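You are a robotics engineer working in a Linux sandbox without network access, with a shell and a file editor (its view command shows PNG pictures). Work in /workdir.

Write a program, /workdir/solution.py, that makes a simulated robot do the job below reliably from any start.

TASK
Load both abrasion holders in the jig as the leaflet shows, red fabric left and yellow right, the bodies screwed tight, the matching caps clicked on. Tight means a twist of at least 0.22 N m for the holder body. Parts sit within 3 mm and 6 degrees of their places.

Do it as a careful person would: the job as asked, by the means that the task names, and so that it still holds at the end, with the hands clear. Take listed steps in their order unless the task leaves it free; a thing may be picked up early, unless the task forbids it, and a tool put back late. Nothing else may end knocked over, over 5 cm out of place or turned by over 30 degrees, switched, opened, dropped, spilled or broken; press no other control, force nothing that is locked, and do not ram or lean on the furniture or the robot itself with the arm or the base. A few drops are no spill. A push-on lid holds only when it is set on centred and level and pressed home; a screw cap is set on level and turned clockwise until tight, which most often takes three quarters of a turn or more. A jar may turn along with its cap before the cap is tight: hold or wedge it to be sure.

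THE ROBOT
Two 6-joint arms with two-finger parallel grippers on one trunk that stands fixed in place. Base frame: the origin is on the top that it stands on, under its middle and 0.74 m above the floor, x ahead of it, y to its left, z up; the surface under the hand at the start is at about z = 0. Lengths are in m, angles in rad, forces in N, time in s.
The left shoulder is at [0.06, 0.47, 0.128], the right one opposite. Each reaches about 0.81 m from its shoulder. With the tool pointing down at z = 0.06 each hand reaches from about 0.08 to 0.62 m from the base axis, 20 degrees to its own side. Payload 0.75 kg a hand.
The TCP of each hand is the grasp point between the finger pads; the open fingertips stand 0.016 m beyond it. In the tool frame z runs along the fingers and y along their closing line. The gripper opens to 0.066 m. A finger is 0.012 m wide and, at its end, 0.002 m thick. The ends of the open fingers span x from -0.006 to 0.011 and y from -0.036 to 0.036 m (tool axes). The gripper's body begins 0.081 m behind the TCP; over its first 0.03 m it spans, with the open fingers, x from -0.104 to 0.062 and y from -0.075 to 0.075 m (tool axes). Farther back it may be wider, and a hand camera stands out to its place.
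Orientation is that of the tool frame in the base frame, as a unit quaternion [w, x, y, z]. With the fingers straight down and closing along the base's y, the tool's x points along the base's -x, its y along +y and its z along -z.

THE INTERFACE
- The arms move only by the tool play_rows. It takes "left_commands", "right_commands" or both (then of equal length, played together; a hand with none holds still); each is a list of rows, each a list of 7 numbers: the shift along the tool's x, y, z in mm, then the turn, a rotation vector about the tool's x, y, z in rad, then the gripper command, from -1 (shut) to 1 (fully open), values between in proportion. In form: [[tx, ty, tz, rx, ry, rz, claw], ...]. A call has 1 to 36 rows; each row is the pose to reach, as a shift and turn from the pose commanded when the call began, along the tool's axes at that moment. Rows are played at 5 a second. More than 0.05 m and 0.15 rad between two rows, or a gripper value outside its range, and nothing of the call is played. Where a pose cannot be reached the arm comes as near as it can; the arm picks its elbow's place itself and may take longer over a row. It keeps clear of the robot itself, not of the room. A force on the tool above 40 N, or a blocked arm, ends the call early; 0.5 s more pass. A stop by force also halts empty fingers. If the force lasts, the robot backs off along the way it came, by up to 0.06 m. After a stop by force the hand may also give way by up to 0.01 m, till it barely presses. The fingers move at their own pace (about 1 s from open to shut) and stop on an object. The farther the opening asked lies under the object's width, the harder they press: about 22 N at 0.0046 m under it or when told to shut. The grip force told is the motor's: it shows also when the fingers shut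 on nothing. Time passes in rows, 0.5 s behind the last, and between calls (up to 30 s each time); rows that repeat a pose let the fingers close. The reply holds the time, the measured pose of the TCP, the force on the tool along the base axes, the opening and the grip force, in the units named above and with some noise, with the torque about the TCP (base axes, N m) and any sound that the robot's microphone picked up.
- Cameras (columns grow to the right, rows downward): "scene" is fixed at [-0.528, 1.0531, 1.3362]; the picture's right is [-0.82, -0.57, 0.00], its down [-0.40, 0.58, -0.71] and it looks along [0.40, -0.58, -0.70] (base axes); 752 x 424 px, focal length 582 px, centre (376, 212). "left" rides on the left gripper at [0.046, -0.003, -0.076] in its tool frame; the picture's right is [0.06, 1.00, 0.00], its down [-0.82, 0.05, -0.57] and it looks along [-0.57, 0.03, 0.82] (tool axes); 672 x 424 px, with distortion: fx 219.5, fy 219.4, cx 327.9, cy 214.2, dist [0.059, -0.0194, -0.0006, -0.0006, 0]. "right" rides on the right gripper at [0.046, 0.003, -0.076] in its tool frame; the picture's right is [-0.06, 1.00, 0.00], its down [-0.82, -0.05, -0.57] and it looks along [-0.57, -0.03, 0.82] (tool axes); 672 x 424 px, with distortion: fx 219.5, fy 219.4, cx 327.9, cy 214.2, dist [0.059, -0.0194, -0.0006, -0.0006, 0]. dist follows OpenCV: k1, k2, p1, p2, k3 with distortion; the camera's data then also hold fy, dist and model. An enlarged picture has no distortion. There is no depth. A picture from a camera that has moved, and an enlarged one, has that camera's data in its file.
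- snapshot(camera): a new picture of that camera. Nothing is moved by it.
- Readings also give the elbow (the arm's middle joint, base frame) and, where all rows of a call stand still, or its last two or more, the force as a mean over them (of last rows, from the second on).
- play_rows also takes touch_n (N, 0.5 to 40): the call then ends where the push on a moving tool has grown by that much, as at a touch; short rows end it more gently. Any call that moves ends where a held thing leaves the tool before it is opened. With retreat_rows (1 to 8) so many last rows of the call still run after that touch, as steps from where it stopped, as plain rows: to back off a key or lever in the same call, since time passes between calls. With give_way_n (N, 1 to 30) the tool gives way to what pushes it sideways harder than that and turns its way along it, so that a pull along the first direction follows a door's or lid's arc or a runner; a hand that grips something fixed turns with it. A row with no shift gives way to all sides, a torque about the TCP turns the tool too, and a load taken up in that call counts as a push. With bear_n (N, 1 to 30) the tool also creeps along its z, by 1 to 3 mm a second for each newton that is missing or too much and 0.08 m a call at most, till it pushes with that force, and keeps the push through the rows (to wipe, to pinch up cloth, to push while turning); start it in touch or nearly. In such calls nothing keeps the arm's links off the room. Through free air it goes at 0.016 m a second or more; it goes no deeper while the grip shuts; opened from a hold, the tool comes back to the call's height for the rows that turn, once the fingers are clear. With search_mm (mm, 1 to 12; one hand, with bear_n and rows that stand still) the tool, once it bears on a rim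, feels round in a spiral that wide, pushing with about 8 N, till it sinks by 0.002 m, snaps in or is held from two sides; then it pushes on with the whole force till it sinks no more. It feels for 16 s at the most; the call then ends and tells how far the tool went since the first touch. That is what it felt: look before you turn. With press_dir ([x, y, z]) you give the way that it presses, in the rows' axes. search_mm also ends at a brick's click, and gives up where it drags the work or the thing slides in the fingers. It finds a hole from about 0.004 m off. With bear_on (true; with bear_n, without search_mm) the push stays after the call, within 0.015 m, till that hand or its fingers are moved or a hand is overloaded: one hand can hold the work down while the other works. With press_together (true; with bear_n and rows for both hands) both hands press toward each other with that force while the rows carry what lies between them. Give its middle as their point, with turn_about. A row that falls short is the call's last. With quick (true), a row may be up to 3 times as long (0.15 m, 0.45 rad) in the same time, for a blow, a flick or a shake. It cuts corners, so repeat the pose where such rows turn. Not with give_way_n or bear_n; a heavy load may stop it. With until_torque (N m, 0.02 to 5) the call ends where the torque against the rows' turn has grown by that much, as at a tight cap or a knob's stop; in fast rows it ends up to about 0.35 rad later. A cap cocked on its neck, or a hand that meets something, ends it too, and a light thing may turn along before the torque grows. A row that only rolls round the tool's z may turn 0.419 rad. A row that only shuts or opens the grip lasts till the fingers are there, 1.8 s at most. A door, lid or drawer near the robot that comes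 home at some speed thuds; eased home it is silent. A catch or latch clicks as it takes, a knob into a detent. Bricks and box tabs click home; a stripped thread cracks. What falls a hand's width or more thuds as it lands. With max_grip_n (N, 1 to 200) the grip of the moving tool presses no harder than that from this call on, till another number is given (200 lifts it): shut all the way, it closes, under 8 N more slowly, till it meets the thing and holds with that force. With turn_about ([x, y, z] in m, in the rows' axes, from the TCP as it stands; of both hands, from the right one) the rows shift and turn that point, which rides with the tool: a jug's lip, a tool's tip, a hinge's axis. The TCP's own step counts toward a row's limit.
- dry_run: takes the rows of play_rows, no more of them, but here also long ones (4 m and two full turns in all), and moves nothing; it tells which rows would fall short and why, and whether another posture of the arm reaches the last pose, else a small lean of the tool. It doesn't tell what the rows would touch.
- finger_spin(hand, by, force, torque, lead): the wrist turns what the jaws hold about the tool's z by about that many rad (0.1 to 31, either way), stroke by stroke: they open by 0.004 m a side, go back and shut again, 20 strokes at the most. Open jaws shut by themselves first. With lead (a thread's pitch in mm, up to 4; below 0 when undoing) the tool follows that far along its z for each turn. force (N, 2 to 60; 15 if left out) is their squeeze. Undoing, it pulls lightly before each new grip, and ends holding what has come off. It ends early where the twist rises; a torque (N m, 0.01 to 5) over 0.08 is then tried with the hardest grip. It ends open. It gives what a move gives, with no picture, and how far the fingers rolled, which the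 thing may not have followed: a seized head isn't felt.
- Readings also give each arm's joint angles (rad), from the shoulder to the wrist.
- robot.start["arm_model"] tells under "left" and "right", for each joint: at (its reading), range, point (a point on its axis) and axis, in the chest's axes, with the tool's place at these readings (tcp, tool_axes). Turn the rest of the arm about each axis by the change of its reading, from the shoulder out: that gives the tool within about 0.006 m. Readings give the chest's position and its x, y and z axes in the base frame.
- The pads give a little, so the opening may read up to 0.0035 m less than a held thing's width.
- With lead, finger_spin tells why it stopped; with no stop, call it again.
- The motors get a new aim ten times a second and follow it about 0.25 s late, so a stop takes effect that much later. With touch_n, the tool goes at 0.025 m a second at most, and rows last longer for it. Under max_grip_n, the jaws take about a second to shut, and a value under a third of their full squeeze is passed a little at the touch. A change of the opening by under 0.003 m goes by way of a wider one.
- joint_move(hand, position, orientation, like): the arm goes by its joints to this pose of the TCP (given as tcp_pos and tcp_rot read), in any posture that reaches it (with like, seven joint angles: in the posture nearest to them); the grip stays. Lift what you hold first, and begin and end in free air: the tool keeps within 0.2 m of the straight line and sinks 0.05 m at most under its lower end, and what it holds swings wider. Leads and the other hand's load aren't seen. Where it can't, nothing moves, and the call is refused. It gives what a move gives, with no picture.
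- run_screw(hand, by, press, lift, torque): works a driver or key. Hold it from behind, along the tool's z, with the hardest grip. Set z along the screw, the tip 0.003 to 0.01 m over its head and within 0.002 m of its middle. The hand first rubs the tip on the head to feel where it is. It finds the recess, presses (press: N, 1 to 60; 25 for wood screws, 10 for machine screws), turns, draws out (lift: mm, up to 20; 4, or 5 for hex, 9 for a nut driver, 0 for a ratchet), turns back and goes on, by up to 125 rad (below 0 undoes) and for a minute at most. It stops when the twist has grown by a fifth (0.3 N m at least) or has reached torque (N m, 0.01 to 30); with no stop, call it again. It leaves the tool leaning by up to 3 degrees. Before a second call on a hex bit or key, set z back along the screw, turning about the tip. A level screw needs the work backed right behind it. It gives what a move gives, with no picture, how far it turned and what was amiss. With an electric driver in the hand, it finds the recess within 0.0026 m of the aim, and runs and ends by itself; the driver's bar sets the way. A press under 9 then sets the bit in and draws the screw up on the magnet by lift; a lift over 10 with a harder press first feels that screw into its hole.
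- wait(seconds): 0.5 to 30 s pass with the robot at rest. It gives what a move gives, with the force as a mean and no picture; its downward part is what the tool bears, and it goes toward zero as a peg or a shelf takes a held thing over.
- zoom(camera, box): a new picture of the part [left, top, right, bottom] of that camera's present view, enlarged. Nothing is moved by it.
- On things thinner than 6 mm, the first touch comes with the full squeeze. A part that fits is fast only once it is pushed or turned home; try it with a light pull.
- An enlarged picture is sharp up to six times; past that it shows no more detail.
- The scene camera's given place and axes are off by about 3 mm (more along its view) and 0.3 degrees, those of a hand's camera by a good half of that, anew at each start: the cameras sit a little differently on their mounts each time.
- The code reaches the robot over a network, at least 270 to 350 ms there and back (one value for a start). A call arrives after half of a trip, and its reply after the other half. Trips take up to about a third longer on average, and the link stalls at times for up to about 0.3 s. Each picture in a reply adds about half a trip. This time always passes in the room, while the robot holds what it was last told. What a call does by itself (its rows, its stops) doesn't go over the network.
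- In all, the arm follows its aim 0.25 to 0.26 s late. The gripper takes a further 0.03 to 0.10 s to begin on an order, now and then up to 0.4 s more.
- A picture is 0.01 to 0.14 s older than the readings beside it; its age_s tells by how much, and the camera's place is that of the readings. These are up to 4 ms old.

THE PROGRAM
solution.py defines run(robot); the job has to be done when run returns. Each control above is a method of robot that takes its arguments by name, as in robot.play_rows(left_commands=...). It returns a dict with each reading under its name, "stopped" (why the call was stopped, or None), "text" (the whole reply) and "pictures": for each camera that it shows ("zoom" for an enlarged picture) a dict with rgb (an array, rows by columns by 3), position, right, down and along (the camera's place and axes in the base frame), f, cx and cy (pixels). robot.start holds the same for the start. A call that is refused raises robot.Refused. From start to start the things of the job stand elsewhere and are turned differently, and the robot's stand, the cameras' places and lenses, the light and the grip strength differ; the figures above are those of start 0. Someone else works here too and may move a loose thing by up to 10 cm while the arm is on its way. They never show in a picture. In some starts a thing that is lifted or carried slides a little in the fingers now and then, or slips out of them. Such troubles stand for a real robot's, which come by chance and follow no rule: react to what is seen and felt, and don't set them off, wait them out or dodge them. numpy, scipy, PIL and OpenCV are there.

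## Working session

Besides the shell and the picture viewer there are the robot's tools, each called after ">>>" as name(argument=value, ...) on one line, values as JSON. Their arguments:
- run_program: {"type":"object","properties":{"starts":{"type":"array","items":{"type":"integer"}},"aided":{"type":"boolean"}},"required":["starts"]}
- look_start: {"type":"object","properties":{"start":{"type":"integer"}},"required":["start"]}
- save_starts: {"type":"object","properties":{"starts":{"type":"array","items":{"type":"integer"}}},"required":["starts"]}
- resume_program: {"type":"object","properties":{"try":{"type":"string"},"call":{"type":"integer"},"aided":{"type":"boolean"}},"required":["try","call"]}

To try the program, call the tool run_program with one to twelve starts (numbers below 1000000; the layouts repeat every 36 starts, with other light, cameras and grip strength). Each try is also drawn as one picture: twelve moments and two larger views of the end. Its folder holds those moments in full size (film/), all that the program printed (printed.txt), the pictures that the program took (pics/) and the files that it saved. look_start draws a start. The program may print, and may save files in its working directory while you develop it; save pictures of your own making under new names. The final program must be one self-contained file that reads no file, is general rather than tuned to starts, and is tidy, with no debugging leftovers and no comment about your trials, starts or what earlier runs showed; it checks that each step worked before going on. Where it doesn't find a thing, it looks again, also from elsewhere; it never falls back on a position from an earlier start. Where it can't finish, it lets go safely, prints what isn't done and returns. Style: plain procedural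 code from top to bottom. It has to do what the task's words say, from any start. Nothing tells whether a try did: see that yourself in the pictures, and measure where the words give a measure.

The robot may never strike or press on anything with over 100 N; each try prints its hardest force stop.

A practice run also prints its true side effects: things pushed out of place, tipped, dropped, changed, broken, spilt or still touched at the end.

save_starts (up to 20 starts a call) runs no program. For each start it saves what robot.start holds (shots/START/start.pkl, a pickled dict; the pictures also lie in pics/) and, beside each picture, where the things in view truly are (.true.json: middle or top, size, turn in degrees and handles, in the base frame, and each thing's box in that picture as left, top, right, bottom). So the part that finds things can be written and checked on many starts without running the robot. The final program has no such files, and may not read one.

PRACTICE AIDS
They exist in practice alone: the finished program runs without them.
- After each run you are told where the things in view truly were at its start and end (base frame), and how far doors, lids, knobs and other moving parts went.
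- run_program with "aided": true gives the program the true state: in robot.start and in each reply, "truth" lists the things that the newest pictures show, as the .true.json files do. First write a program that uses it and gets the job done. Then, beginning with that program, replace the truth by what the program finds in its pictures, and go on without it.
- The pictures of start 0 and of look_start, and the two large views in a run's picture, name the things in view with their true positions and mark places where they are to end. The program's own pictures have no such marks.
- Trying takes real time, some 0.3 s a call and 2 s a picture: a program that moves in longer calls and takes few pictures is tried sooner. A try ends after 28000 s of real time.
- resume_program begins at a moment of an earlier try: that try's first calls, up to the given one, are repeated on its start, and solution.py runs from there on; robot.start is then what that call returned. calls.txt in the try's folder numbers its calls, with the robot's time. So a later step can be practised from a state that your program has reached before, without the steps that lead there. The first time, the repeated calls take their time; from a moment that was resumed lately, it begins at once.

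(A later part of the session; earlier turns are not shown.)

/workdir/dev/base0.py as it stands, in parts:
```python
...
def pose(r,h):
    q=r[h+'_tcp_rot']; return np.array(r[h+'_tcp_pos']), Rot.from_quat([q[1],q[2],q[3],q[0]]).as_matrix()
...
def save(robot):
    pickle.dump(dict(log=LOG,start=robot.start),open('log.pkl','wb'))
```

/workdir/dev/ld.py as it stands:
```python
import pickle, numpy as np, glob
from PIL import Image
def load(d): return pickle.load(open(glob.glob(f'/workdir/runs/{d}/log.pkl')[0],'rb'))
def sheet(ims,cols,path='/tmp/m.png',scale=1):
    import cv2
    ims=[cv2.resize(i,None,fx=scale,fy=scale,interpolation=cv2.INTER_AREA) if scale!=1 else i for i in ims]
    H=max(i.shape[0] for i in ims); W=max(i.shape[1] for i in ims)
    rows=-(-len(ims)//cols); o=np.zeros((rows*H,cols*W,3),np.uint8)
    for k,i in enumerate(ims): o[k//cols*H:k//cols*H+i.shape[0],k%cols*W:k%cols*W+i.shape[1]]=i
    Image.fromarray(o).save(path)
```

View /tmp/m.png

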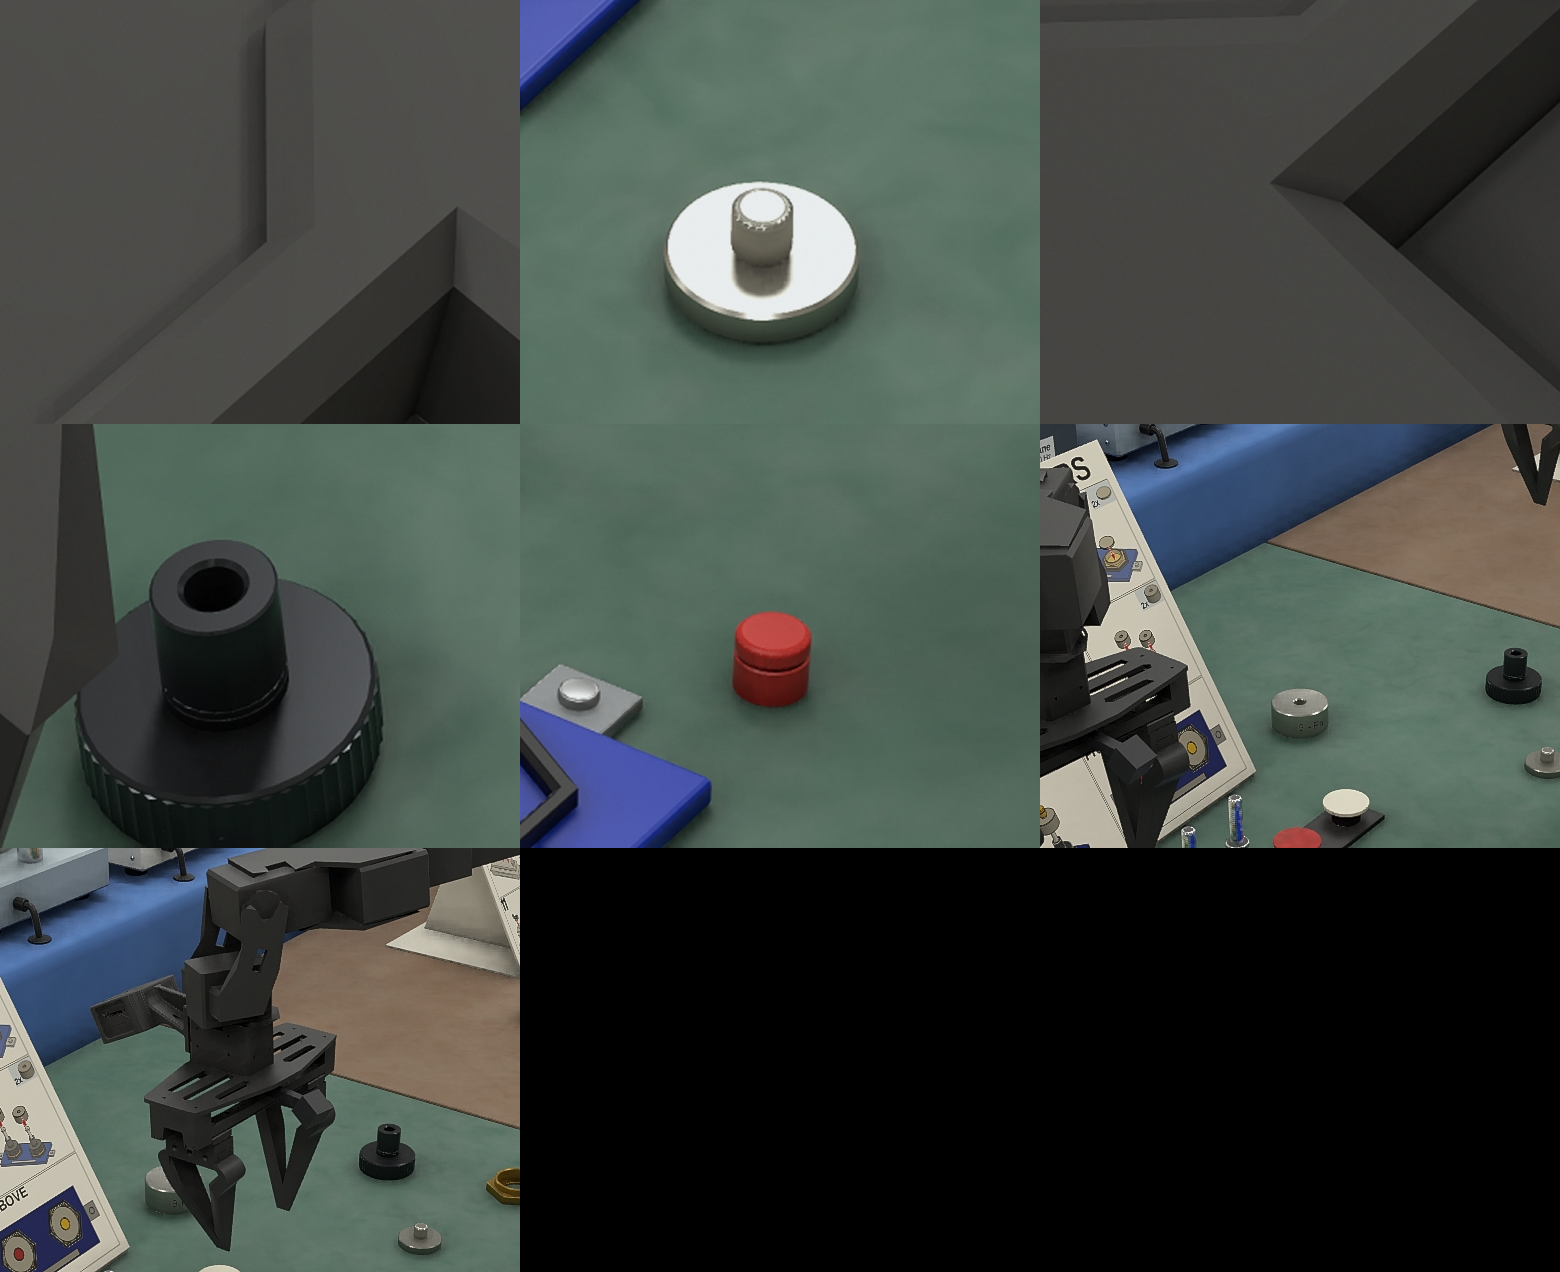

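View /tmp/m2.png

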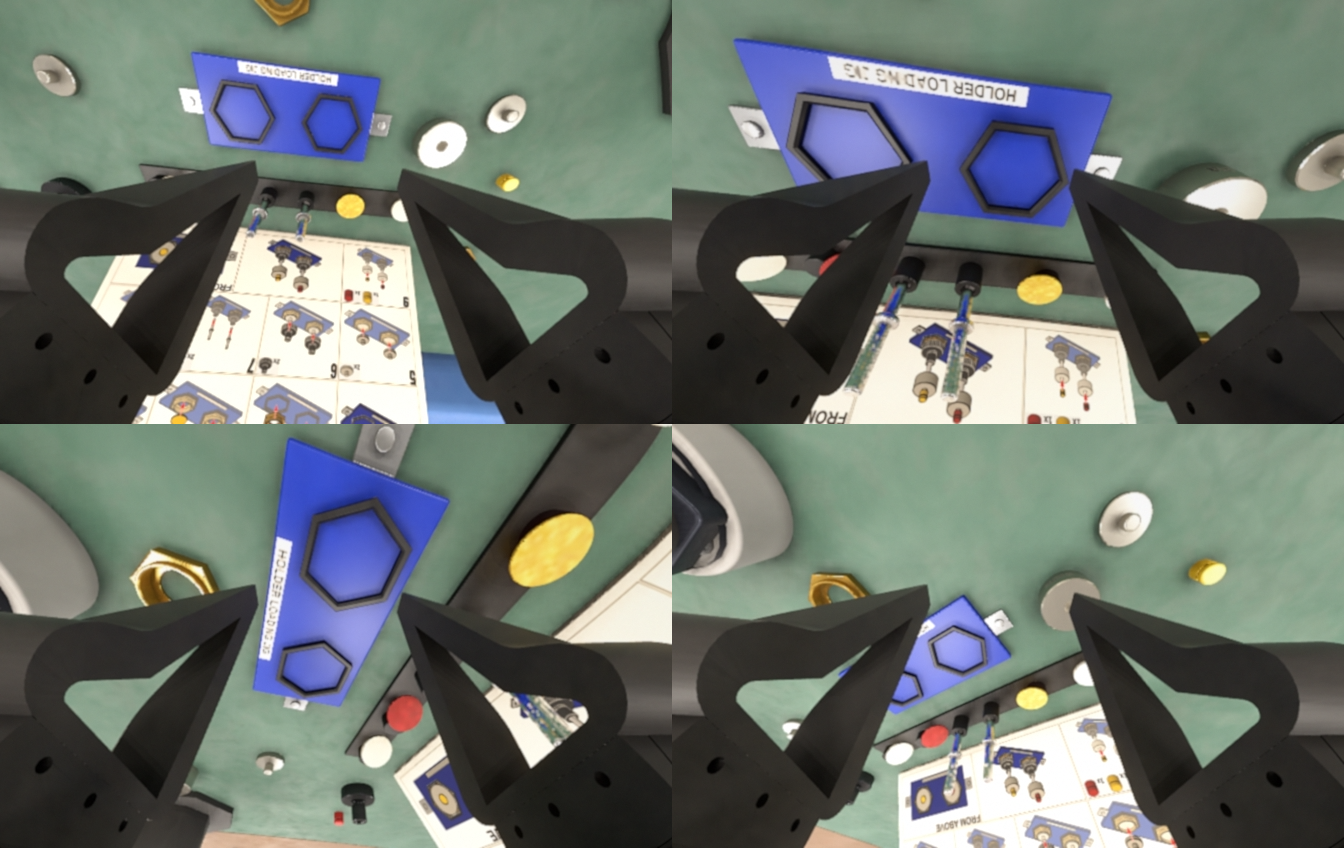

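```bash
cd /workdir/dev; python3 -c "
from ld import *
from base0 import *
np.set_printoptions(suppress=True,linewidth=200)
for d in ('005_start2','005_start7'):
  L=load(d)['log']
  for i,e in enumerate(L):
    if e['kind']=='move' and e['h']=='left' and i<40:
        p,R=pose(e['r'],e['h']); print(i,np.round(e['cmd'][0],3),np.round((p-e['cmd'][0])*1000,1),np.round(Rot.from_matrix(R@e['cmd'][1].T).as_rotvec(degrees=True),1),e['r']['left_force'],e['r']['left_joint angles'], e['r']['t'])
print(load('005_start2')['log'][15]['r']['text'][-300:])
"
```

```text
0 [0.353 0.028 0.28 ] [ -1.1   1.6 -57.8] [-0.5 -0.3  0. ] [-4.7, 5.2, -1.1] [0.984, 0.833, 0.0, 0.269, 0.002, 2.044, 0.983] 1.0
1 [0.3  0.47 0.25] [ -1.9   2.8 -65.6] [-0.9  0.8 -0.1] [6.4, -0.3, 2.6] [-0.026, -0.379, 0.0, 2.1, 0.016, 1.436, -0.03] 5.1
10 [0.252 0.01  0.22 ] [  0.3   1.9 -60.7] [-0.3 -0.3 -0. ] [-4.2, 10.2, -2.8] [1.175, 0.496, 0.0, 1.089, -0.002, 1.548, 1.173] 15.1
11 [ 0.252 -0.045  0.2  ] [  1.    1.  -58.9] [-0.3 -0.5  0. ] [-5.7, 15.3, -3.9] [1.213, 0.759, 0.0, 0.691, -0.003, 1.684, 1.211] 16.6
13 [ 0.252 -0.045  0.13 ] [ -0.4   0.2 -60. ] [-0.1 -0.3  0. ] [2.6, -5.0, 2.2] [1.215, 0.764, 0.0, 0.918, -0.003, 1.456, 1.215] 18.8
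15 [ 0.252 -0.045  0.06 ] [  0.6  -3.2 -32.6] [-1.3 -0.7 -0.2] [-4.1, 9.8, 26.3] [1.216, 0.794, 0.0, 1.007, -0.002, 1.314, 1.211] 20.9
17 [ 0.252 -0.135  0.06 ] [  1.5  82.9 -31.8] [-1.4 -0.6 -0.2] [5.4, -16.5, 5.1] [1.216, 0.812, 0.0, 0.974, 0.0, 1.33, 1.211] 22.4
19 [ 0.252 -0.135  0.13 ] [ -0.3  87.9 -48.6] [ 0.6  0.2 -0.2] [-0.5, 0.4, -4.6] [1.216, 0.785, 0.0, 0.843, 0.0, 1.525, 1.211] 24.6
21 [ 0.252 -0.135  0.13 ] [  0.   88.  -45.5] [ 0.4 -0.   0.2] [6.1, -16.6, 0.1] [1.216, 0.778, 0.0, 0.845, -0.002, 1.524, 0.518] 27.1
23 [ 0.252 -0.045  0.13 ] [ -0.4  86.6 -41.3] [ 0.2 -0.1 -0.1] [3.9, -11.1, 0.7] [1.152, 0.443, 0.0, 1.415, -0.003, 1.286, -0.25] 29.6
25 [ 0.252 -0.045  0.07 ] [  2.9  83.9 -23.4] [-1.9 -1.  -0.1] [0.1, -2.3, 2.9] [1.147, 0.478, 0.0, 1.506, -0.002, 1.121, -0.257] 31.5
27 [ 0.252 -0.045  0.13 ] [ -0.2  89.9 -44.7] [ 0.3  0.  -0.2] [1.9, -3.9, -3.0] [1.147, 0.438, 0.0, 1.436, 0.0, 1.272, 0.443] 34.1
29 [ 0.252 -0.09   0.13 ] [  1.   89.1 -27.3] [-1.6 -0.9 -0.3] [-2.5, 7.2, -0.5] [1.183, 0.548, 0.0, 1.194, -0.002, 1.37, 1.677] 37.3
31 [0.202 0.06  0.13 ] [  0.4  86.6 -38.2] [-0.5 -0.3  0.1] [3.3, -7.6, -0.6] [1.157, 0.073, 0.0, 1.951, -0.002, 1.107, 0.457] 40.6
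33 [0.202 0.06  0.07 ] [  2.5  83.5 -26.1] [-2.4 -1.   0.3] [0.5, -1.7, 2.8] [1.154, 0.147, 0.0, 2.037, 0.0, 0.913, -0.241] 43.1
35 [0.202 0.06  0.2  ] [ -0.7  88.4 -43.2] [-0.5 -0.3  0. ] [-0.1, 0.3, -5.6] [1.157, -0.005, 0.0, 1.819, 0.0, 1.318, -0.243] 45.6
37 [0.302 0.13  0.2  ] [ -0.7  87.5 -34.4] [-1.9 -0.8 -0.1] [-5.1, 4.5, -3.1] [0.801, -0.033, 0.0, 1.822, 0.012, 1.321, -0.604] 48.1
39 [0.302 0.13  0.1  ] [  2.1  85.8 -27. ] [-2.3 -1.1  0. ] [0.2, -0.4, 3.1] [0.798, 0.082, 0.0, 2.011, 0.016, 1.007, -0.609] 50.4
0 [0.33  0.474 0.28 ] [-0.3  0.1 -2.6] [0. 0. 0.] [-4.1, 1.0, -5.8] [-0.016, -0.279, 0.0, 1.702, -0.002, 1.728, -0.016] 1.0
1 [0.3  0.47 0.25] [ 2.9  1.  -0.7] [0.1 0.9 0. ] [5.5, 0.6, 4.4] [-0.002, -0.372, 0.0, 1.876, -0.002, 1.655, -0.003] 2.3
13 [0.202 0.11  0.22 ] [ 2.1  2.  -2.5] [ 0.8 -0.2  0. ] [-1.6, 6.6, -2.5] [1.194, 0.098, 0.0, 1.487, -0.009, 1.571, 1.194] 12.8
14 [0.202 0.055 0.2  ] [ 1.5  3.3 -3.9] [ 0.9 -0.2  0. ] [-3.7, 9.0, -4.0] [1.239, 0.274, 0.0, 1.312, -0.01, 1.567, 1.239] 14.2
16 [0.202 0.055 0.13 ] [1.7 1.5 0.2] [ 0.2 -0.6  0. ] [0.4, -1.6, 3.8] [1.241, 0.3, 0.0, 1.496, -0.01, 1.346, 1.243] 16.3
18 [0.202 0.055 0.06 ] [ 2.1 -0.6  0.8] [ 0.2 -0.6  0.1] [0.2, -1.5, 4.0] [1.243, 0.38, 0.0, 1.618, -0.01, 1.143, 1.248] 18.3
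20 [ 0.202 -0.035  0.06 ] [ 2.1  1.8 -4. ] [ 0.7 -0.5  0. ] [-2.7, 12.4, -1.4] [1.295, 0.674, 0.0, 1.133, -0.01, 1.346, 1.299] 20.4
22 [ 0.202 -0.035  0.13 ] [  1.1   2.2 -25.3] [2.9 0.1 0. ] [0.6, 1.3, -4.4] [1.297, 0.672, 0.0, 0.97, -0.01, 1.548, 1.297] 22.4
24 [ 0.202 -0.035  0.13 ] [  1.2   2.1 -23.9] [2.8 0.1 0.4] [1.5, -4.6, -3.2] [1.299, 0.67, 0.0, 0.969, -0.01, 1.55, 0.606] 24.9
26 [0.202 0.055 0.13 ] [ -0.3   1.  -14.5] [2.3 0.  0.1] [3.0, -10.8, 0.5] [1.248, 0.337, 0.0, 1.492, -0.014, 1.353, -0.148] 27.4
28 [0.202 0.055 0.07 ] [ 1.2 -0.8  0.8] [ 0.3 -0.7  0.1] [0.5, -1.1, 2.7] [1.244, 0.368, 0.0, 1.599, -0.014, 1.176, -0.148] 29.2
30 [0.202 0.055 0.13 ] [ -0.1   3.7 -18.1] [ 2.7  0.3 -0.3] [-0.9, 0.7, -5.2] [1.244, 0.335, 0.0, 1.504, -0.012, 1.347, 0.541] 31.7
32 [0.202 0.01  0.13 ] [ 1.4  2.6 -3.6] [ 0.6 -0.6  0.1] [-2.6, 11.3, -2.6] [1.272, 0.452, 0.0, 1.272, -0.01, 1.426, 1.773] 34.9
34 [0.152 0.16  0.13 ] [ 1.9  0.4 -7.8] [ 1.5 -0.2  0.5] [2.7, -8.1, 0.4] [1.283, -0.037, 0.0, 1.976, -0.012, 1.227, 0.595] 38.1
36 [0.152 0.16  0.07 ] [ 2.8 -0.5  2.5] [ 0.1 -0.6  0.2] [-0.5, -1.8, 3.6] [1.281, 0.026, 0.0, 2.084, -0.012, 1.033, -0.108] 40.6
38 [0.152 0.16  0.2  ] [  1.6   0.1 -12.3] [ 1.9 -0.1  0. ] [0.2, 0.1, -5.6] [1.285, -0.087, 0.0, 1.806, -0.01, 1.454, -0.115] 43.0
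ight_grip_force: 0.1
right_joint angles: [0.0, -0.377, 0.0, 1.885, 0.005, 1.646, 0.002]
right_elbow: [0.0069, -0.4721, 0.4302]
left joints allow a turn about the tool's z of: [4.189, -1.745]
chest position: [-0.0, -0.0001, 0.128]
chest axes: [[1.0, 0.0, 0.0002], [0.0, 1.0, 0.0], [-0.0002, 0.0, 1.0]]
```

```bash
cd /workdir/dev; cat > kin0.py <<'EOF'
import numpy as np
from scipy.spatial.transform import Rotation as Rot
J6=[0,1,3,4,5,6]
def rv(w):
    a=np.linalg.norm(w)
    if a<1e-12: return np.eye(3)
    k=np.asarray(w)/a; K=np.array([[0,-k[2],k[1]],[k[2],0,-k[0]],[-k[1],k[0],0]])
    return np.eye(3)+np.sin(a)*K+(1-np.cos(a))*K@K
class Kin:
    def __init__(s,start,h):
        m=start['arm_model'][h]; c=np.array(start['chest position'])
        s.at=np.array(m['at'])[J6]; s.pt=np.array(m['point'])[J6]+[0,0,0.128]; s.ax=np.array(m['axis'])[J6]
        s.ax/=np.linalg.norm(s.ax,axis=1)[:,None]
        s.tcp=np.array(m['tcp'])+[0,0,0.128]; s.R=Rot.from_matrix(np.array(m['tool_axes']).T).as_matrix()
    def fk(s,q,full=False):
        R=np.eye(3); t=np.zeros(3); A=[];P=[]
        for i in range(6):
            A.append(R@s.ax[i]); P.append(R@s.pt[i]+t)
            Ri=rv(s.ax[i]*(q[i]-s.at[i])); t=t+R@(s.pt[i]-Ri@s.pt[i]); R=R@Ri
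        p=R@s.tcp+t; A=np.array(A);P=np.array(P)
        J=np.vstack([np.cross(A,p-P).T,A.T])
        return (p,R@s.R,J,A,P) if full else (p,R@s.R,J)
    def ik(s,p,R,q):
        q=np.array(q,float)
        for _ in range(30):
            a,B,J=s.fk(q); e=np.r_[p-a,Rot.from_matrix(R@B.T).as_rotvec()]
            if np.abs(e).max()<1e-7: break
            d=np.linalg.solve(J.T@J+1e-6*np.eye(6),J.T@e); q+=d*min(1,0.4/np.abs(d).max())
        return q
EOF
python3 -c "
from ld import *
from base0 import *
from kin0 import *
np.set_printoptions(suppress=True,linewidth=200)
D=load('005_start7')
for h in ('left','right'):
  K=Kin(D['start'],h); ql=None
  for i,e in enumerate(D['log']):
    if e['kind']=='move' and e['h']==h:
        r=e['r'];q=np.array(r[h+'_joint angles'])[J6]; p,R=pose(r,h); a,B,J=K.fk(q)
        q2=K.ik(p,R,q); qc=K.ik(*e['cmd'],q); tau=J.T@np.r_[r[h+'_force'],r[h+'_torque']]
        if ql is not None and (h=='left' or i%3==0): print(h[0],'fk',np.round((a-p)*1000,1),'q',np.round(q[1:3],2),'dq',np.round((qc-ql)*1000).astype(int),'err',np.round((q2-qc)*1000).astype(int),'tau',np.round(tau,2))
        ql=qc
"
```

```text
l fk [-0.6 -0.1  0.2] q [-0.37  1.88] dq [  14 -113  198    2  -93   14] err [ -2  20 -14  -2  10  -3] tau [-0.13 -0.19 -2.08 -0.07 -0.87 -0.01]
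l fk [-0.4  0.  -0.7] q [0.1  1.49] dq [1195  483 -406    1  -78 1195] err [-2  4  3 -9  4 -2] tau [-0.34  0.43  2.18 -0.16  1.4  -0.04]
l fk [ 0.6 -0.   0.4] q [0.27 1.31] dq [  46  182 -184    0    2   46] err [-2  1 12 -9  1 -2] tau [ 0.26  1.21  3.3   0.18  2.06 -0.03]
l fk [ 0.  -0.1  0.1] q [0.3 1.5] dq [   0   28  194    0 -222    0] err [  0  -3   3 -11   0   3] tau [ 0.09 -1.44 -1.33  0.03 -0.11 -0.03]
l fk [-0.7 -0.1 -0.3] q [0.38 1.62] dq [   0   75  130    0 -205    0] err [  1   3  -8 -12   5   8] tau [ 0.11 -1.6  -1.31  0.08 -0.03  0.02]
l fk [ 0.3  0.4 -0.6] q [0.67 1.13] dq [  56  289 -493    0  204   56] err [ -1   7   2 -11   1   2] tau [-0.41  1.46  3.63 -0.1   2.33 -0.02]
l fk [ 0.3 -0.1  0.2] q [0.67 0.97] dq [   0  -37 -170    0  207    0] err [  1  43  10 -12  -4   2] tau [-0.46  2.07  1.26 -0.13 -0.08 -0.03]
l fk [-0.8 -0.2  0.2] q [0.67 0.97] dq [   0    0   -1    0    1 -700] err [  1  42   7 -12  -1  10] tau [-0.12  1.5  -0.2  -0.04 -1.06  0.02]
l fk [-0.3  0.1 -0.2] q [0.34 1.49] dq [ -55 -327  532   -1 -206 -755] err [  5  33   0 -12   5  10] tau [ 0.27 -0.14 -3.01  0.11 -2.01  0.02]
l fk [ 0.5 -0.1  0.2] q [0.37 1.6 ] dq [   0   62  115    0 -177    0] err [  4   3  -8 -14   6  12] tau [-0.09 -1.02 -0.89  0.04  0.    0.04]
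l fk [ 0.1 -0.2  0.9] q [0.34 1.5 ] dq [   0  -62 -115    1  177  700] err [  2  33  12 -11   0   0] tau [ 0.27  2.07  1.52  0.18 -0.06  0.  ]
l fk [-0.3 -0.2 -0. ] q [0.45 1.27] dq [  30  148 -232    0   83 1230] err [  1   0  13 -13  -5   4] tau [-0.41  1.04  3.38 -0.12  2.08 -0.02]
l fk [0.1 0.1 0.2] q [-0.04  1.98] dq [   11  -512   715     0  -202 -1189] err [  1  25  -1 -11   0  13] tau [-0.11  0.07 -2.49  0.01 -1.45  0.04]
l fk [-0.1  0.1  0.1] q [0.03 2.08] dq [   0   88  116   -1 -204 -700] err [ -2  -1  -8 -12   9   8] tau [ 0.32 -0.99 -1.22  0.15 -0.05  0.01]
l fk [-0.4 -0.1  0.4] q [-0.09  1.81] dq [   0 -140 -299    0  439    0] err [  2  27  13 -11  -8   4] tau [-0.05  1.6   1.43 -0.11 -0.24 -0.02]
l fk [ 0.4  0.  -0.1] q [-0.14  1.85] dq [-386  -52   55    0   -3 -386] err [ 2 20 -2 -9 -2  4] tau [ 0.14 -0.05 -2.31  0.05 -1.63  0.01]
l fk [ 0.2 -0.  -0.1] q [-0.08  2.09] dq [   0   94  248    0 -341    0] err [ -1 -11  -3  -8  10   2] tau [ 0.01 -1.04 -1.35 -0.11 -0.08 -0.04]
l fk [ 0.2 -0.1  0.4] q [-0.41  2.25] dq [ 387 -359  160    1  200  587] err [  1  23  -6 -10  -4   3] tau [-0.2  -0.33 -2.35 -0.23 -1.59 -0.05]
l fk [ 0.2 -0.2 -0.1] q [-0.44  1.96] dq [   0  -29 -315    1  343  700] err [ 11  13  14 -13  -4   4] tau [-0.17  0.99  1.6  -0.13 -0.12 -0.03]
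l fk [-0.1 -0.2 -0.1] q [0.48 0.72] dq [   90   939 -1237     0   298   590] err [  2  -2  17 -11  -6  -6] tau [0.37 1.73 3.48 0.12 2.6  0.  ]
l fk [-0.4 -0.2  0.4] q [0.77 0.31] dq [  40  407 -398    0   -9  240] err [ -19 -121   15  -13  114 -143] tau [-0.35  0.26  1.12 -0.17  1.64  0.  ]
l fk [ 0.1  0.2 -0.1] q [0.12 1.39] dq [-172 -612  992    0 -380 -373] err [ -97 -150   91  -12   94 -218] tau [ 0.1  -0.41 -3.21  0.02 -1.99  0.03]
l fk [0.2 0.2 0.1] q [0.12 1.61] dq [   0   28  194    0 -222    0] err [ -99 -185  121  -11   89 -220] tau [ 0.27 -0.31 -1.93  0.08 -1.01  0.04]
l fk [-0.2 -0.1 -0. ] q [0.12 1.4 ] dq [   0  -28 -194    0  222    0] err [ -98 -157  103  -11   92 -219] tau [0.09 1.62 1.52 0.01 0.02 0.01]
l fk [-0.3 -0.2  0.2] q [-0.14  1.5 ] dq [-1241  -665   590    -1    76 -1241] err [-160  251 -386    0  135 -280] tau [0.12 0.64 2.54 0.11 1.1  0.06]
r fk [ 0.2 -0.2  0. ] q [-0.38  1.88] dq [  -2 -332  423    4 -101    3] err [ 0 11 -6 -4  2 -5] tau [-0.08  0.08 -2.11 -0.13 -1.13  0.04]
r fk [0.  0.2 0.3] q [0.15 1.41] dq [1213  548 -491    1  -57 1213] err [  1  -4  18 -12 -10   3] tau [-0.41  1.03  2.94 -0.12  1.5  -0.01]
r fk [-0.5 -0.   0.1] q [0.37 1.39] dq [   0   20  203    0 -224    0] err [  1   2  -4 -12   0   3] tau [-0.26 -1.42 -1.34 -0.05 -0.16  0.03]
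r fk [-0.4 -0.2  0. ] q [0.76 0.79] dq [   0  -18 -201    0  219    0] err [ -1  26  14 -13  -6   0] tau [-0.49  2.05  2.11 -0.14  0.94 -0.06]
r fk [0.1 0.1 0.1] q [0.43 1.5 ] dq [   0   57  118    0 -175    0] err [  8   5 -10 -19   7  15] tau [ 0.19 -1.19 -1.15  0.16 -0.17  0.04]
r fk [ 0.6 -0.2 -0.1] q [0.03 1.9 ] dq [   16  -526   766     0  -239 -1184] err [  3  32  -7 -17   5  15] tau [-0.37 -0.3  -3.21 -0.3  -1.78  0.01]
r fk [-0.1  0.1  0.4] q [-0.09  1.79] dq [-364  -63   70    0   -7 -364] err [ 11  24  -1 -16  -2  13] tau [ 0.07 -0.19 -2.22 -0.07 -1.29  0.01]
r fk [ 0.1 -0.2  0.1] q [-0.38  1.91] dq [   0  -33 -309    1  343  700] err [ 15  13  15 -15  -4  13] tau [-0.24  0.84  1.27 -0.23 -0.11 -0.02]
r fk [0.1 0.4 0.2] q [0.11 1.35] dq [-163 -561  903    0 -341 -363] err [-138 -239  164  -16  122 -311] tau [-0.09  1.88  0.91 -0.06 -0.27  0.04]
```

```bash
cd /workdir/dev
cat > /tmp/a.py <<'EOF'
import sys; sys.path.insert(0,'/workdir/dev')
from ld import *
import cv2
def ortho(c,x0,x1,y0,y1,z,res):
    xs=np.arange(x1,x0,-res); ys=np.arange(y1,y0,-res)
    X,Y=np.meshgrid(xs,ys,indexing='ij'); d=np.stack([X,Y,0*X+z],-1)-c['position']
    zz=d@c['along']; u=c['cx']+c['f']*(d@c['right'])/zz; v=c['cy']+c['f']*(d@c['down'])/zz
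    return cv2.remap(c['rgb'],(u-.5).astype('f4'),(v-.5).astype('f4'),cv2.INTER_CUBIC)
P=[e for e in load('005_start7')['log'] if e['kind']=='pic' and e['cam']=='scene']
im=ortho(P[0]['c'],0.14,0.26,-0.11,0.13,0.008,0.0002)
for i in range(0,1200,50): cv2.line(im,(i,0),(i,8),(255,255,0))
for i in range(0,600,50): cv2.line(im,(0,i),(8,i),(255,255,0))
ims=[cv2.resize(p['c']['rgb'][112:312,276:476],None,fx=1.5,fy=1.5,interpolation=cv2.INTER_CUBIC) for p in P[1:5]]
Image.fromarray(np.vstack([im[:600,:1200],np.hstack(ims)])).save('/tmp/m.png')
print(P[0]['c']['position'],P[1]['c']['f'])
EOF
python3 /tmp/a.py
```

```text
[-0.1758 -0.0157  1.1331] 4735.0
```

View /tmp/m.png

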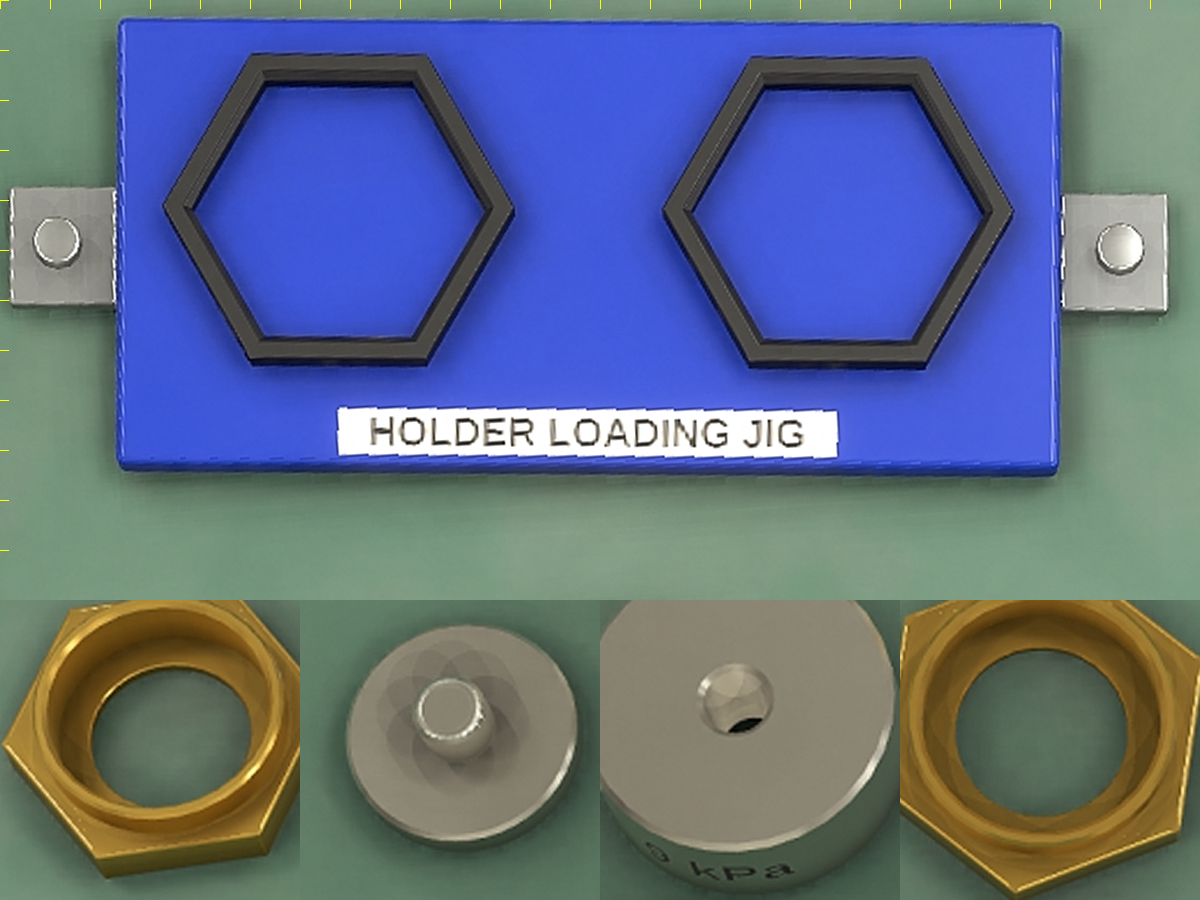

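```bash
cd /workdir/dev; cat > vis0.py <<'EOF'
import numpy as np, cv2
from scipy.spatial.transform import Rotation as Rot
from scipy.optimize import least_squares
from kin0 import rv
def mkcam(c):
    R=Rot.from_matrix(np.array([c['right'],c['down'],c['along']]).T).as_matrix()
    return dict(p=np.array(c['position'],float),R=R,fx=c['f'],fy=c.get('fy',c['f']),cx=c['cx'],cy=c['cy'],dist=c.get('dist'),img=c['rgb'].astype('f4'))
def proj(c,P,p=None,R=None):
    d=(P-(c['p'] if p is None else p))@(c['R'] if R is None else R)
    z=np.maximum(d[...,2],1e-3); x=d[...,0]/z; y=d[...,1]/z
    if c['dist'] is not None:
        k1,k2,p1,p2,_=c['dist']; r2=np.minimum(x*x+y*y,3.6); g=1+k1*r2+k2*r2*r2
        x,y=x*g+2*p1*x*y+p2*(r2+2*x*x),y*g+p1*(r2+2*y*y)+2*p2*x*y
    return np.stack([c['cx']+c['fx']*x,c['cy']+c['fy']*y],-1)
def samp(img,uv):
    return cv2.remap(img,(uv[...,0]-.5).astype('f4'),(uv[...,1]-.5).astype('f4'),cv2.INTER_LINEAR,borderMode=cv2.BORDER_REPLICATE)
def poly_edges(V,z0,z1,eye,inner,n):
    """silhouette samples of a ccw prism; returns points and outward (away from solid) directions"""
    P=[];T=[];O=[]
    for a,b in zip(V,np.roll(V,-1,0)):
        t=(b-a)/np.linalg.norm(b-a); o=np.array([t[1],-t[0]])*(-1 if inner else 1)
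        z=z0 if (eye[:2]-a)@o>0 else z1
        k=max(3,int(np.linalg.norm(b-a)/n))
        for s in np.linspace(0.12,0.88,k) if k<12 else np.linspace(0.03,0.97,k):
            P.append([*(a+(b-a)*s),z]);T.append([*t,0]);O.append([*o,0])
    return np.array(P),np.array(T),np.array(O)
G0=np.array([0.094,-0.050,0.038,0.008,0.0305,0.0255,0.013,0.05,0.0,0.008,0.013,0.0255,-0.0475,-0.038])
def jig_model(g,eye):
    w,x0,x1,h,ao,ai,hh,py,zb,zt,hi,ai2,l0,l1=g
    out=[poly_edges(np.array([[x0,-w],[x1,-w],[x1,w],[x0,w]]),zb,zt,eye,False,0.004)+(1,)]
    a=np.arange(6)*np.pi/3+np.pi/6; H=np.c_[np.cos(a),np.sin(a)]/np.cos(np.pi/6)
    for s in (1,-1):
        out.append(poly_edges(H*ao+[0,s*py],h,hh,eye,False,0.004)+(-1,))
        A=poly_edges(H*ai+[0,s*py],h,hi,eye,True,0.004); B=poly_edges(H*ai+[0,s*py],h,hi,eye,True,0.004)
        P=A[0].copy(); top=P[:,2]>h+1e-6; P[top]-=A[2][top]*(ai2-ai)
        out.append((P,A[1],A[2],-1))
    out.append(poly_edges(np.array([[l0,-0.05],[l1,-0.05],[l1,0.05],[l0,0.05]]),h,h,eye,False,0.004)+(-1,))
    return [np.concatenate([o[i] for o in out]) for i in range(3)]+[np.concatenate([np.full(len(o[0]),o[3]) for o in out])]
def blue(img): return img[...,2]-0.5*(img[...,0]+img[...,1])
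def search(c,ch,P,T,O,pol,w,p,R,thr):
    u=proj(c,P,p,R); t=proj(c,P+T*1e-4,p,R)-u; t/=np.linalg.norm(t,axis=1)[:,None]+1e-12
    n=np.c_[t[:,1],-t[:,0]]; n*=np.sign(((proj(c,P+O*1e-4,p,R)-u)*n).sum(1))[:,None]
    s=np.arange(-w-1,w+1.01,0.5); U=u[:,None]+n[:,None]*s[None,:,None]
    v=sum(samp(ch,U+t[:,None]*k) for k in (-1,0,1))/3
    g=(v[:,:-4]-v[:,4:])*pol[:,None]; s=s[2:-2]
    i=np.clip(g.argmax(1),1,len(s)-2); a=np.arange(len(i)); g0,g1,g2=g[a,i-1],g[a,i],g[a,i+1]
    off=s[i]+0.25*(g0-g2)/np.minimum(g0-2*g1+g2,-1e-6)
    H,W=ch.shape; ok=(g1>thr)&(g1>=g0)&(g1>=g2)&(u[:,0]>3)&(u[:,0]<W-3)&(u[:,1]>3)&(u[:,1]<H-3)
    return u+n*off[:,None],n,ok
def fit_cam(c,g,p,R,ws,mask):
    ch=blue(c['img'])
    for w in ws:
        P,T,O,pol=jig_model(g,p); U,n,ok=search(c,ch,P,T,O,pol,w,p,R,25)
        ok&=samp(mask,U[:,None])[:,0]<0.1
        if ok.sum()<30: return None
        f=lambda x:((proj(c,P[ok],p+x[:3],rv(x[3:])@R)-U[ok])*n[ok]).sum(1)
        s=least_squares(f,np.zeros(6),loss='cauchy',f_scale=max(0.3,w/6),x_scale=[.001]*3+[.01]*3)
        p,R=p+s.x[:3],rv(s.x[3:])@R
    return dict(p=p,R=R,U=U,n=n,ok=ok,res=s.fun,cov=np.linalg.inv(s.jac.T@s.jac)*0.3**2)
EOF
cat > cal1.py <<'EOF'
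from ld import *
from vis0 import *
import sys
np.set_printoptions(suppress=True,linewidth=200)
def views(d,h):
    D=load(d); sp=[t['centre'] for t in D['start']['truth'] if t['name']=='spindle']; J=np.mean(sp,0)*[1,1,0]-[0.10,0,0]
    E=[e for e in D['log'] if e['kind']=='pic' and e['cam']==h and e['box'] is None]
    med=np.percentile([e['c']['rgb'].max(2) for e in E],85,axis=0)
    mask=cv2.dilate(((med<85)&(np.arange(424)[:,None]>150)).astype('f4'),np.ones((7,7)))
    out=[]
    for e in E:
        c=mkcam(e['c']); ch=np.clip(blue(c['img'])/60,-0.3,1); ch[mask>0]=0
        gx,gy=np.meshgrid(np.linspace(-.046,.034,9),np.linspace(-.09,.09,19)); In=np.c_[gx.ravel(),gy.ravel(),0*gx.ravel()+.008]
        Ou=np.r_[[[x,y,0] for x in(-.058,.048) for y in np.linspace(-.1,.1,30)],[[x,y,0] for y in(-.103,.103) for x in np.linspace(-.05,.04,14)]]
        def sc(p,R): return samp(ch,proj(c,In,p,R)[None]).mean()-np.maximum(samp(ch,proj(c,Ou,p,R)[None]),0).mean()
        p=c['p']-J; best=max(((sc(p+[0,0,dz],rv(np.radians([a,b,k]))@c['R']),a,b,k,dz) for a in range(-8,9,2) for b in range(-8,9,2) for k in (-4,0,4) for dz in (-.012,0,.012)))
        r=fit_cam(c,G,p+[0,0,best[4]],rv(np.radians(best[1:4]))@c['R'],(8,8,5,3,2,2),mask)
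        if r and r['ok'].sum()>110 and np.median(np.abs(r['res']))<0.45: r.update(c=c,e=e,J=J,h=h); out.append(r)
    return D,out
G=G0.copy()
if __name__=='__main__':
  for it in range(2):
    V=[v for d in('005_start7','005_start2') for h in('left','right') for v in views(d,h)[1]]
    free=[0,1,2,4,5,6,8,9,10,11,12,13]
    def f(x,ret=False):
        g=G.copy(); g[free]+=x[:len(free)]; o=[]
        for i,v in enumerate(V):
            P=jig_model(g,v['p'])[0] if 0 else v['P0']+v['dP']@x[:len(free)]
            r=((proj(v['c'],P,v['p'],v['R'])-v['U'][v['ok']])*v['n'][v['ok']]).sum(1); o.append(r-v['Pr']@r)
        return np.concatenate(o)
    for v in V:
        P0=jig_model(G,v['p'])[0]; v['P0']=P0[v['ok']]; dP=[]
        for k in free:
            g=G.copy(); g[k]+=1e-7; dP.append((jig_model(g,v['p'])[0]-P0)[v['ok']]/1e-7)
        v['dP']=np.stack(dP,-1)
        ff=lambda x:(proj(v['c'],v['P0'],v['p']+x[:3],rv(x[3:])@v['R'])*v['n'][v['ok']]).sum(1)
        Jm=np.stack([(ff(np.eye(6)[k]*1e-6)-ff(np.zeros(6)))/1e-6 for k in range(6)],1); W=1/(1+(v['res']/.4)**2); v['Pr']=Jm@np.linalg.solve(Jm.T@(Jm*W[:,None]),Jm.T*W)
    s=least_squares(f,np.zeros(len(free)),loss='cauchy',f_scale=.3,x_scale=1e-3); G[free]+=s.x
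    print(len(V),np.round(G*1000,2),np.median(np.abs(s.fun)))
  np.save('G.npy',G)
  ims=[]
  for v in V[1:12:3]:
    im=cv2.resize(v['c']['img'].astype('u1'),None,fx=2,fy=2)
    for u,o in zip(proj(v['c'],jig_model(G,v['p'])[0],v['p'],v['R']),v['ok']): cv2.circle(im,(int(u[0]*2),int(u[1]*2)),1,(255,255,0) if o else (255,0,0),-1)
    ims.append(im[60:500,300:1000])
  sheet(ims,2)
EOF
time python3 cal1.py
```

```text
Traceback (most recent call last):
  File "/workdir/dev/cal1.py", line 34, in <module>
    g=G.copy(); g[k]+=1e-7; dP.append((jig_model(g,v['p'])[0]-P0)[v['ok']]/1e-7)
                                       ~~~~~~~~~~~~~~~~~~~~~~^~~
ValueError: operands could not be broadcast together with shapes (372,3) (374,3) 

real	0m54.812s
user	0m51.734s
sys	0m1.219s
```

```bash
cd /workdir/dev; sed -i 's/k=max(3,int(np.linalg.norm(b-a)\/n))/k=max(3,int(np.linalg.norm(b-a)\/n+0.3712))/' vis0.py; export OMP_NUM_THREADS=1 OPENBLAS_NUM_THREADS=1; time python3 cal1.py
```

```text
79 [ 94.7  -50.01  39.6    8.    30.33  25.76  12.34  50.     1.69   6.69  11.34  25.8  -47.84 -38.7 ] 0.1405713681437757
83 [ 94.73 -49.98  39.72   8.    30.35  25.76  12.3   50.     2.02   6.6   11.15  25.79 -47.96 -38.8 ] 0.1269420207186985
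real	2m16.975s
user	2m10.667s
sys	0m1.821s
```

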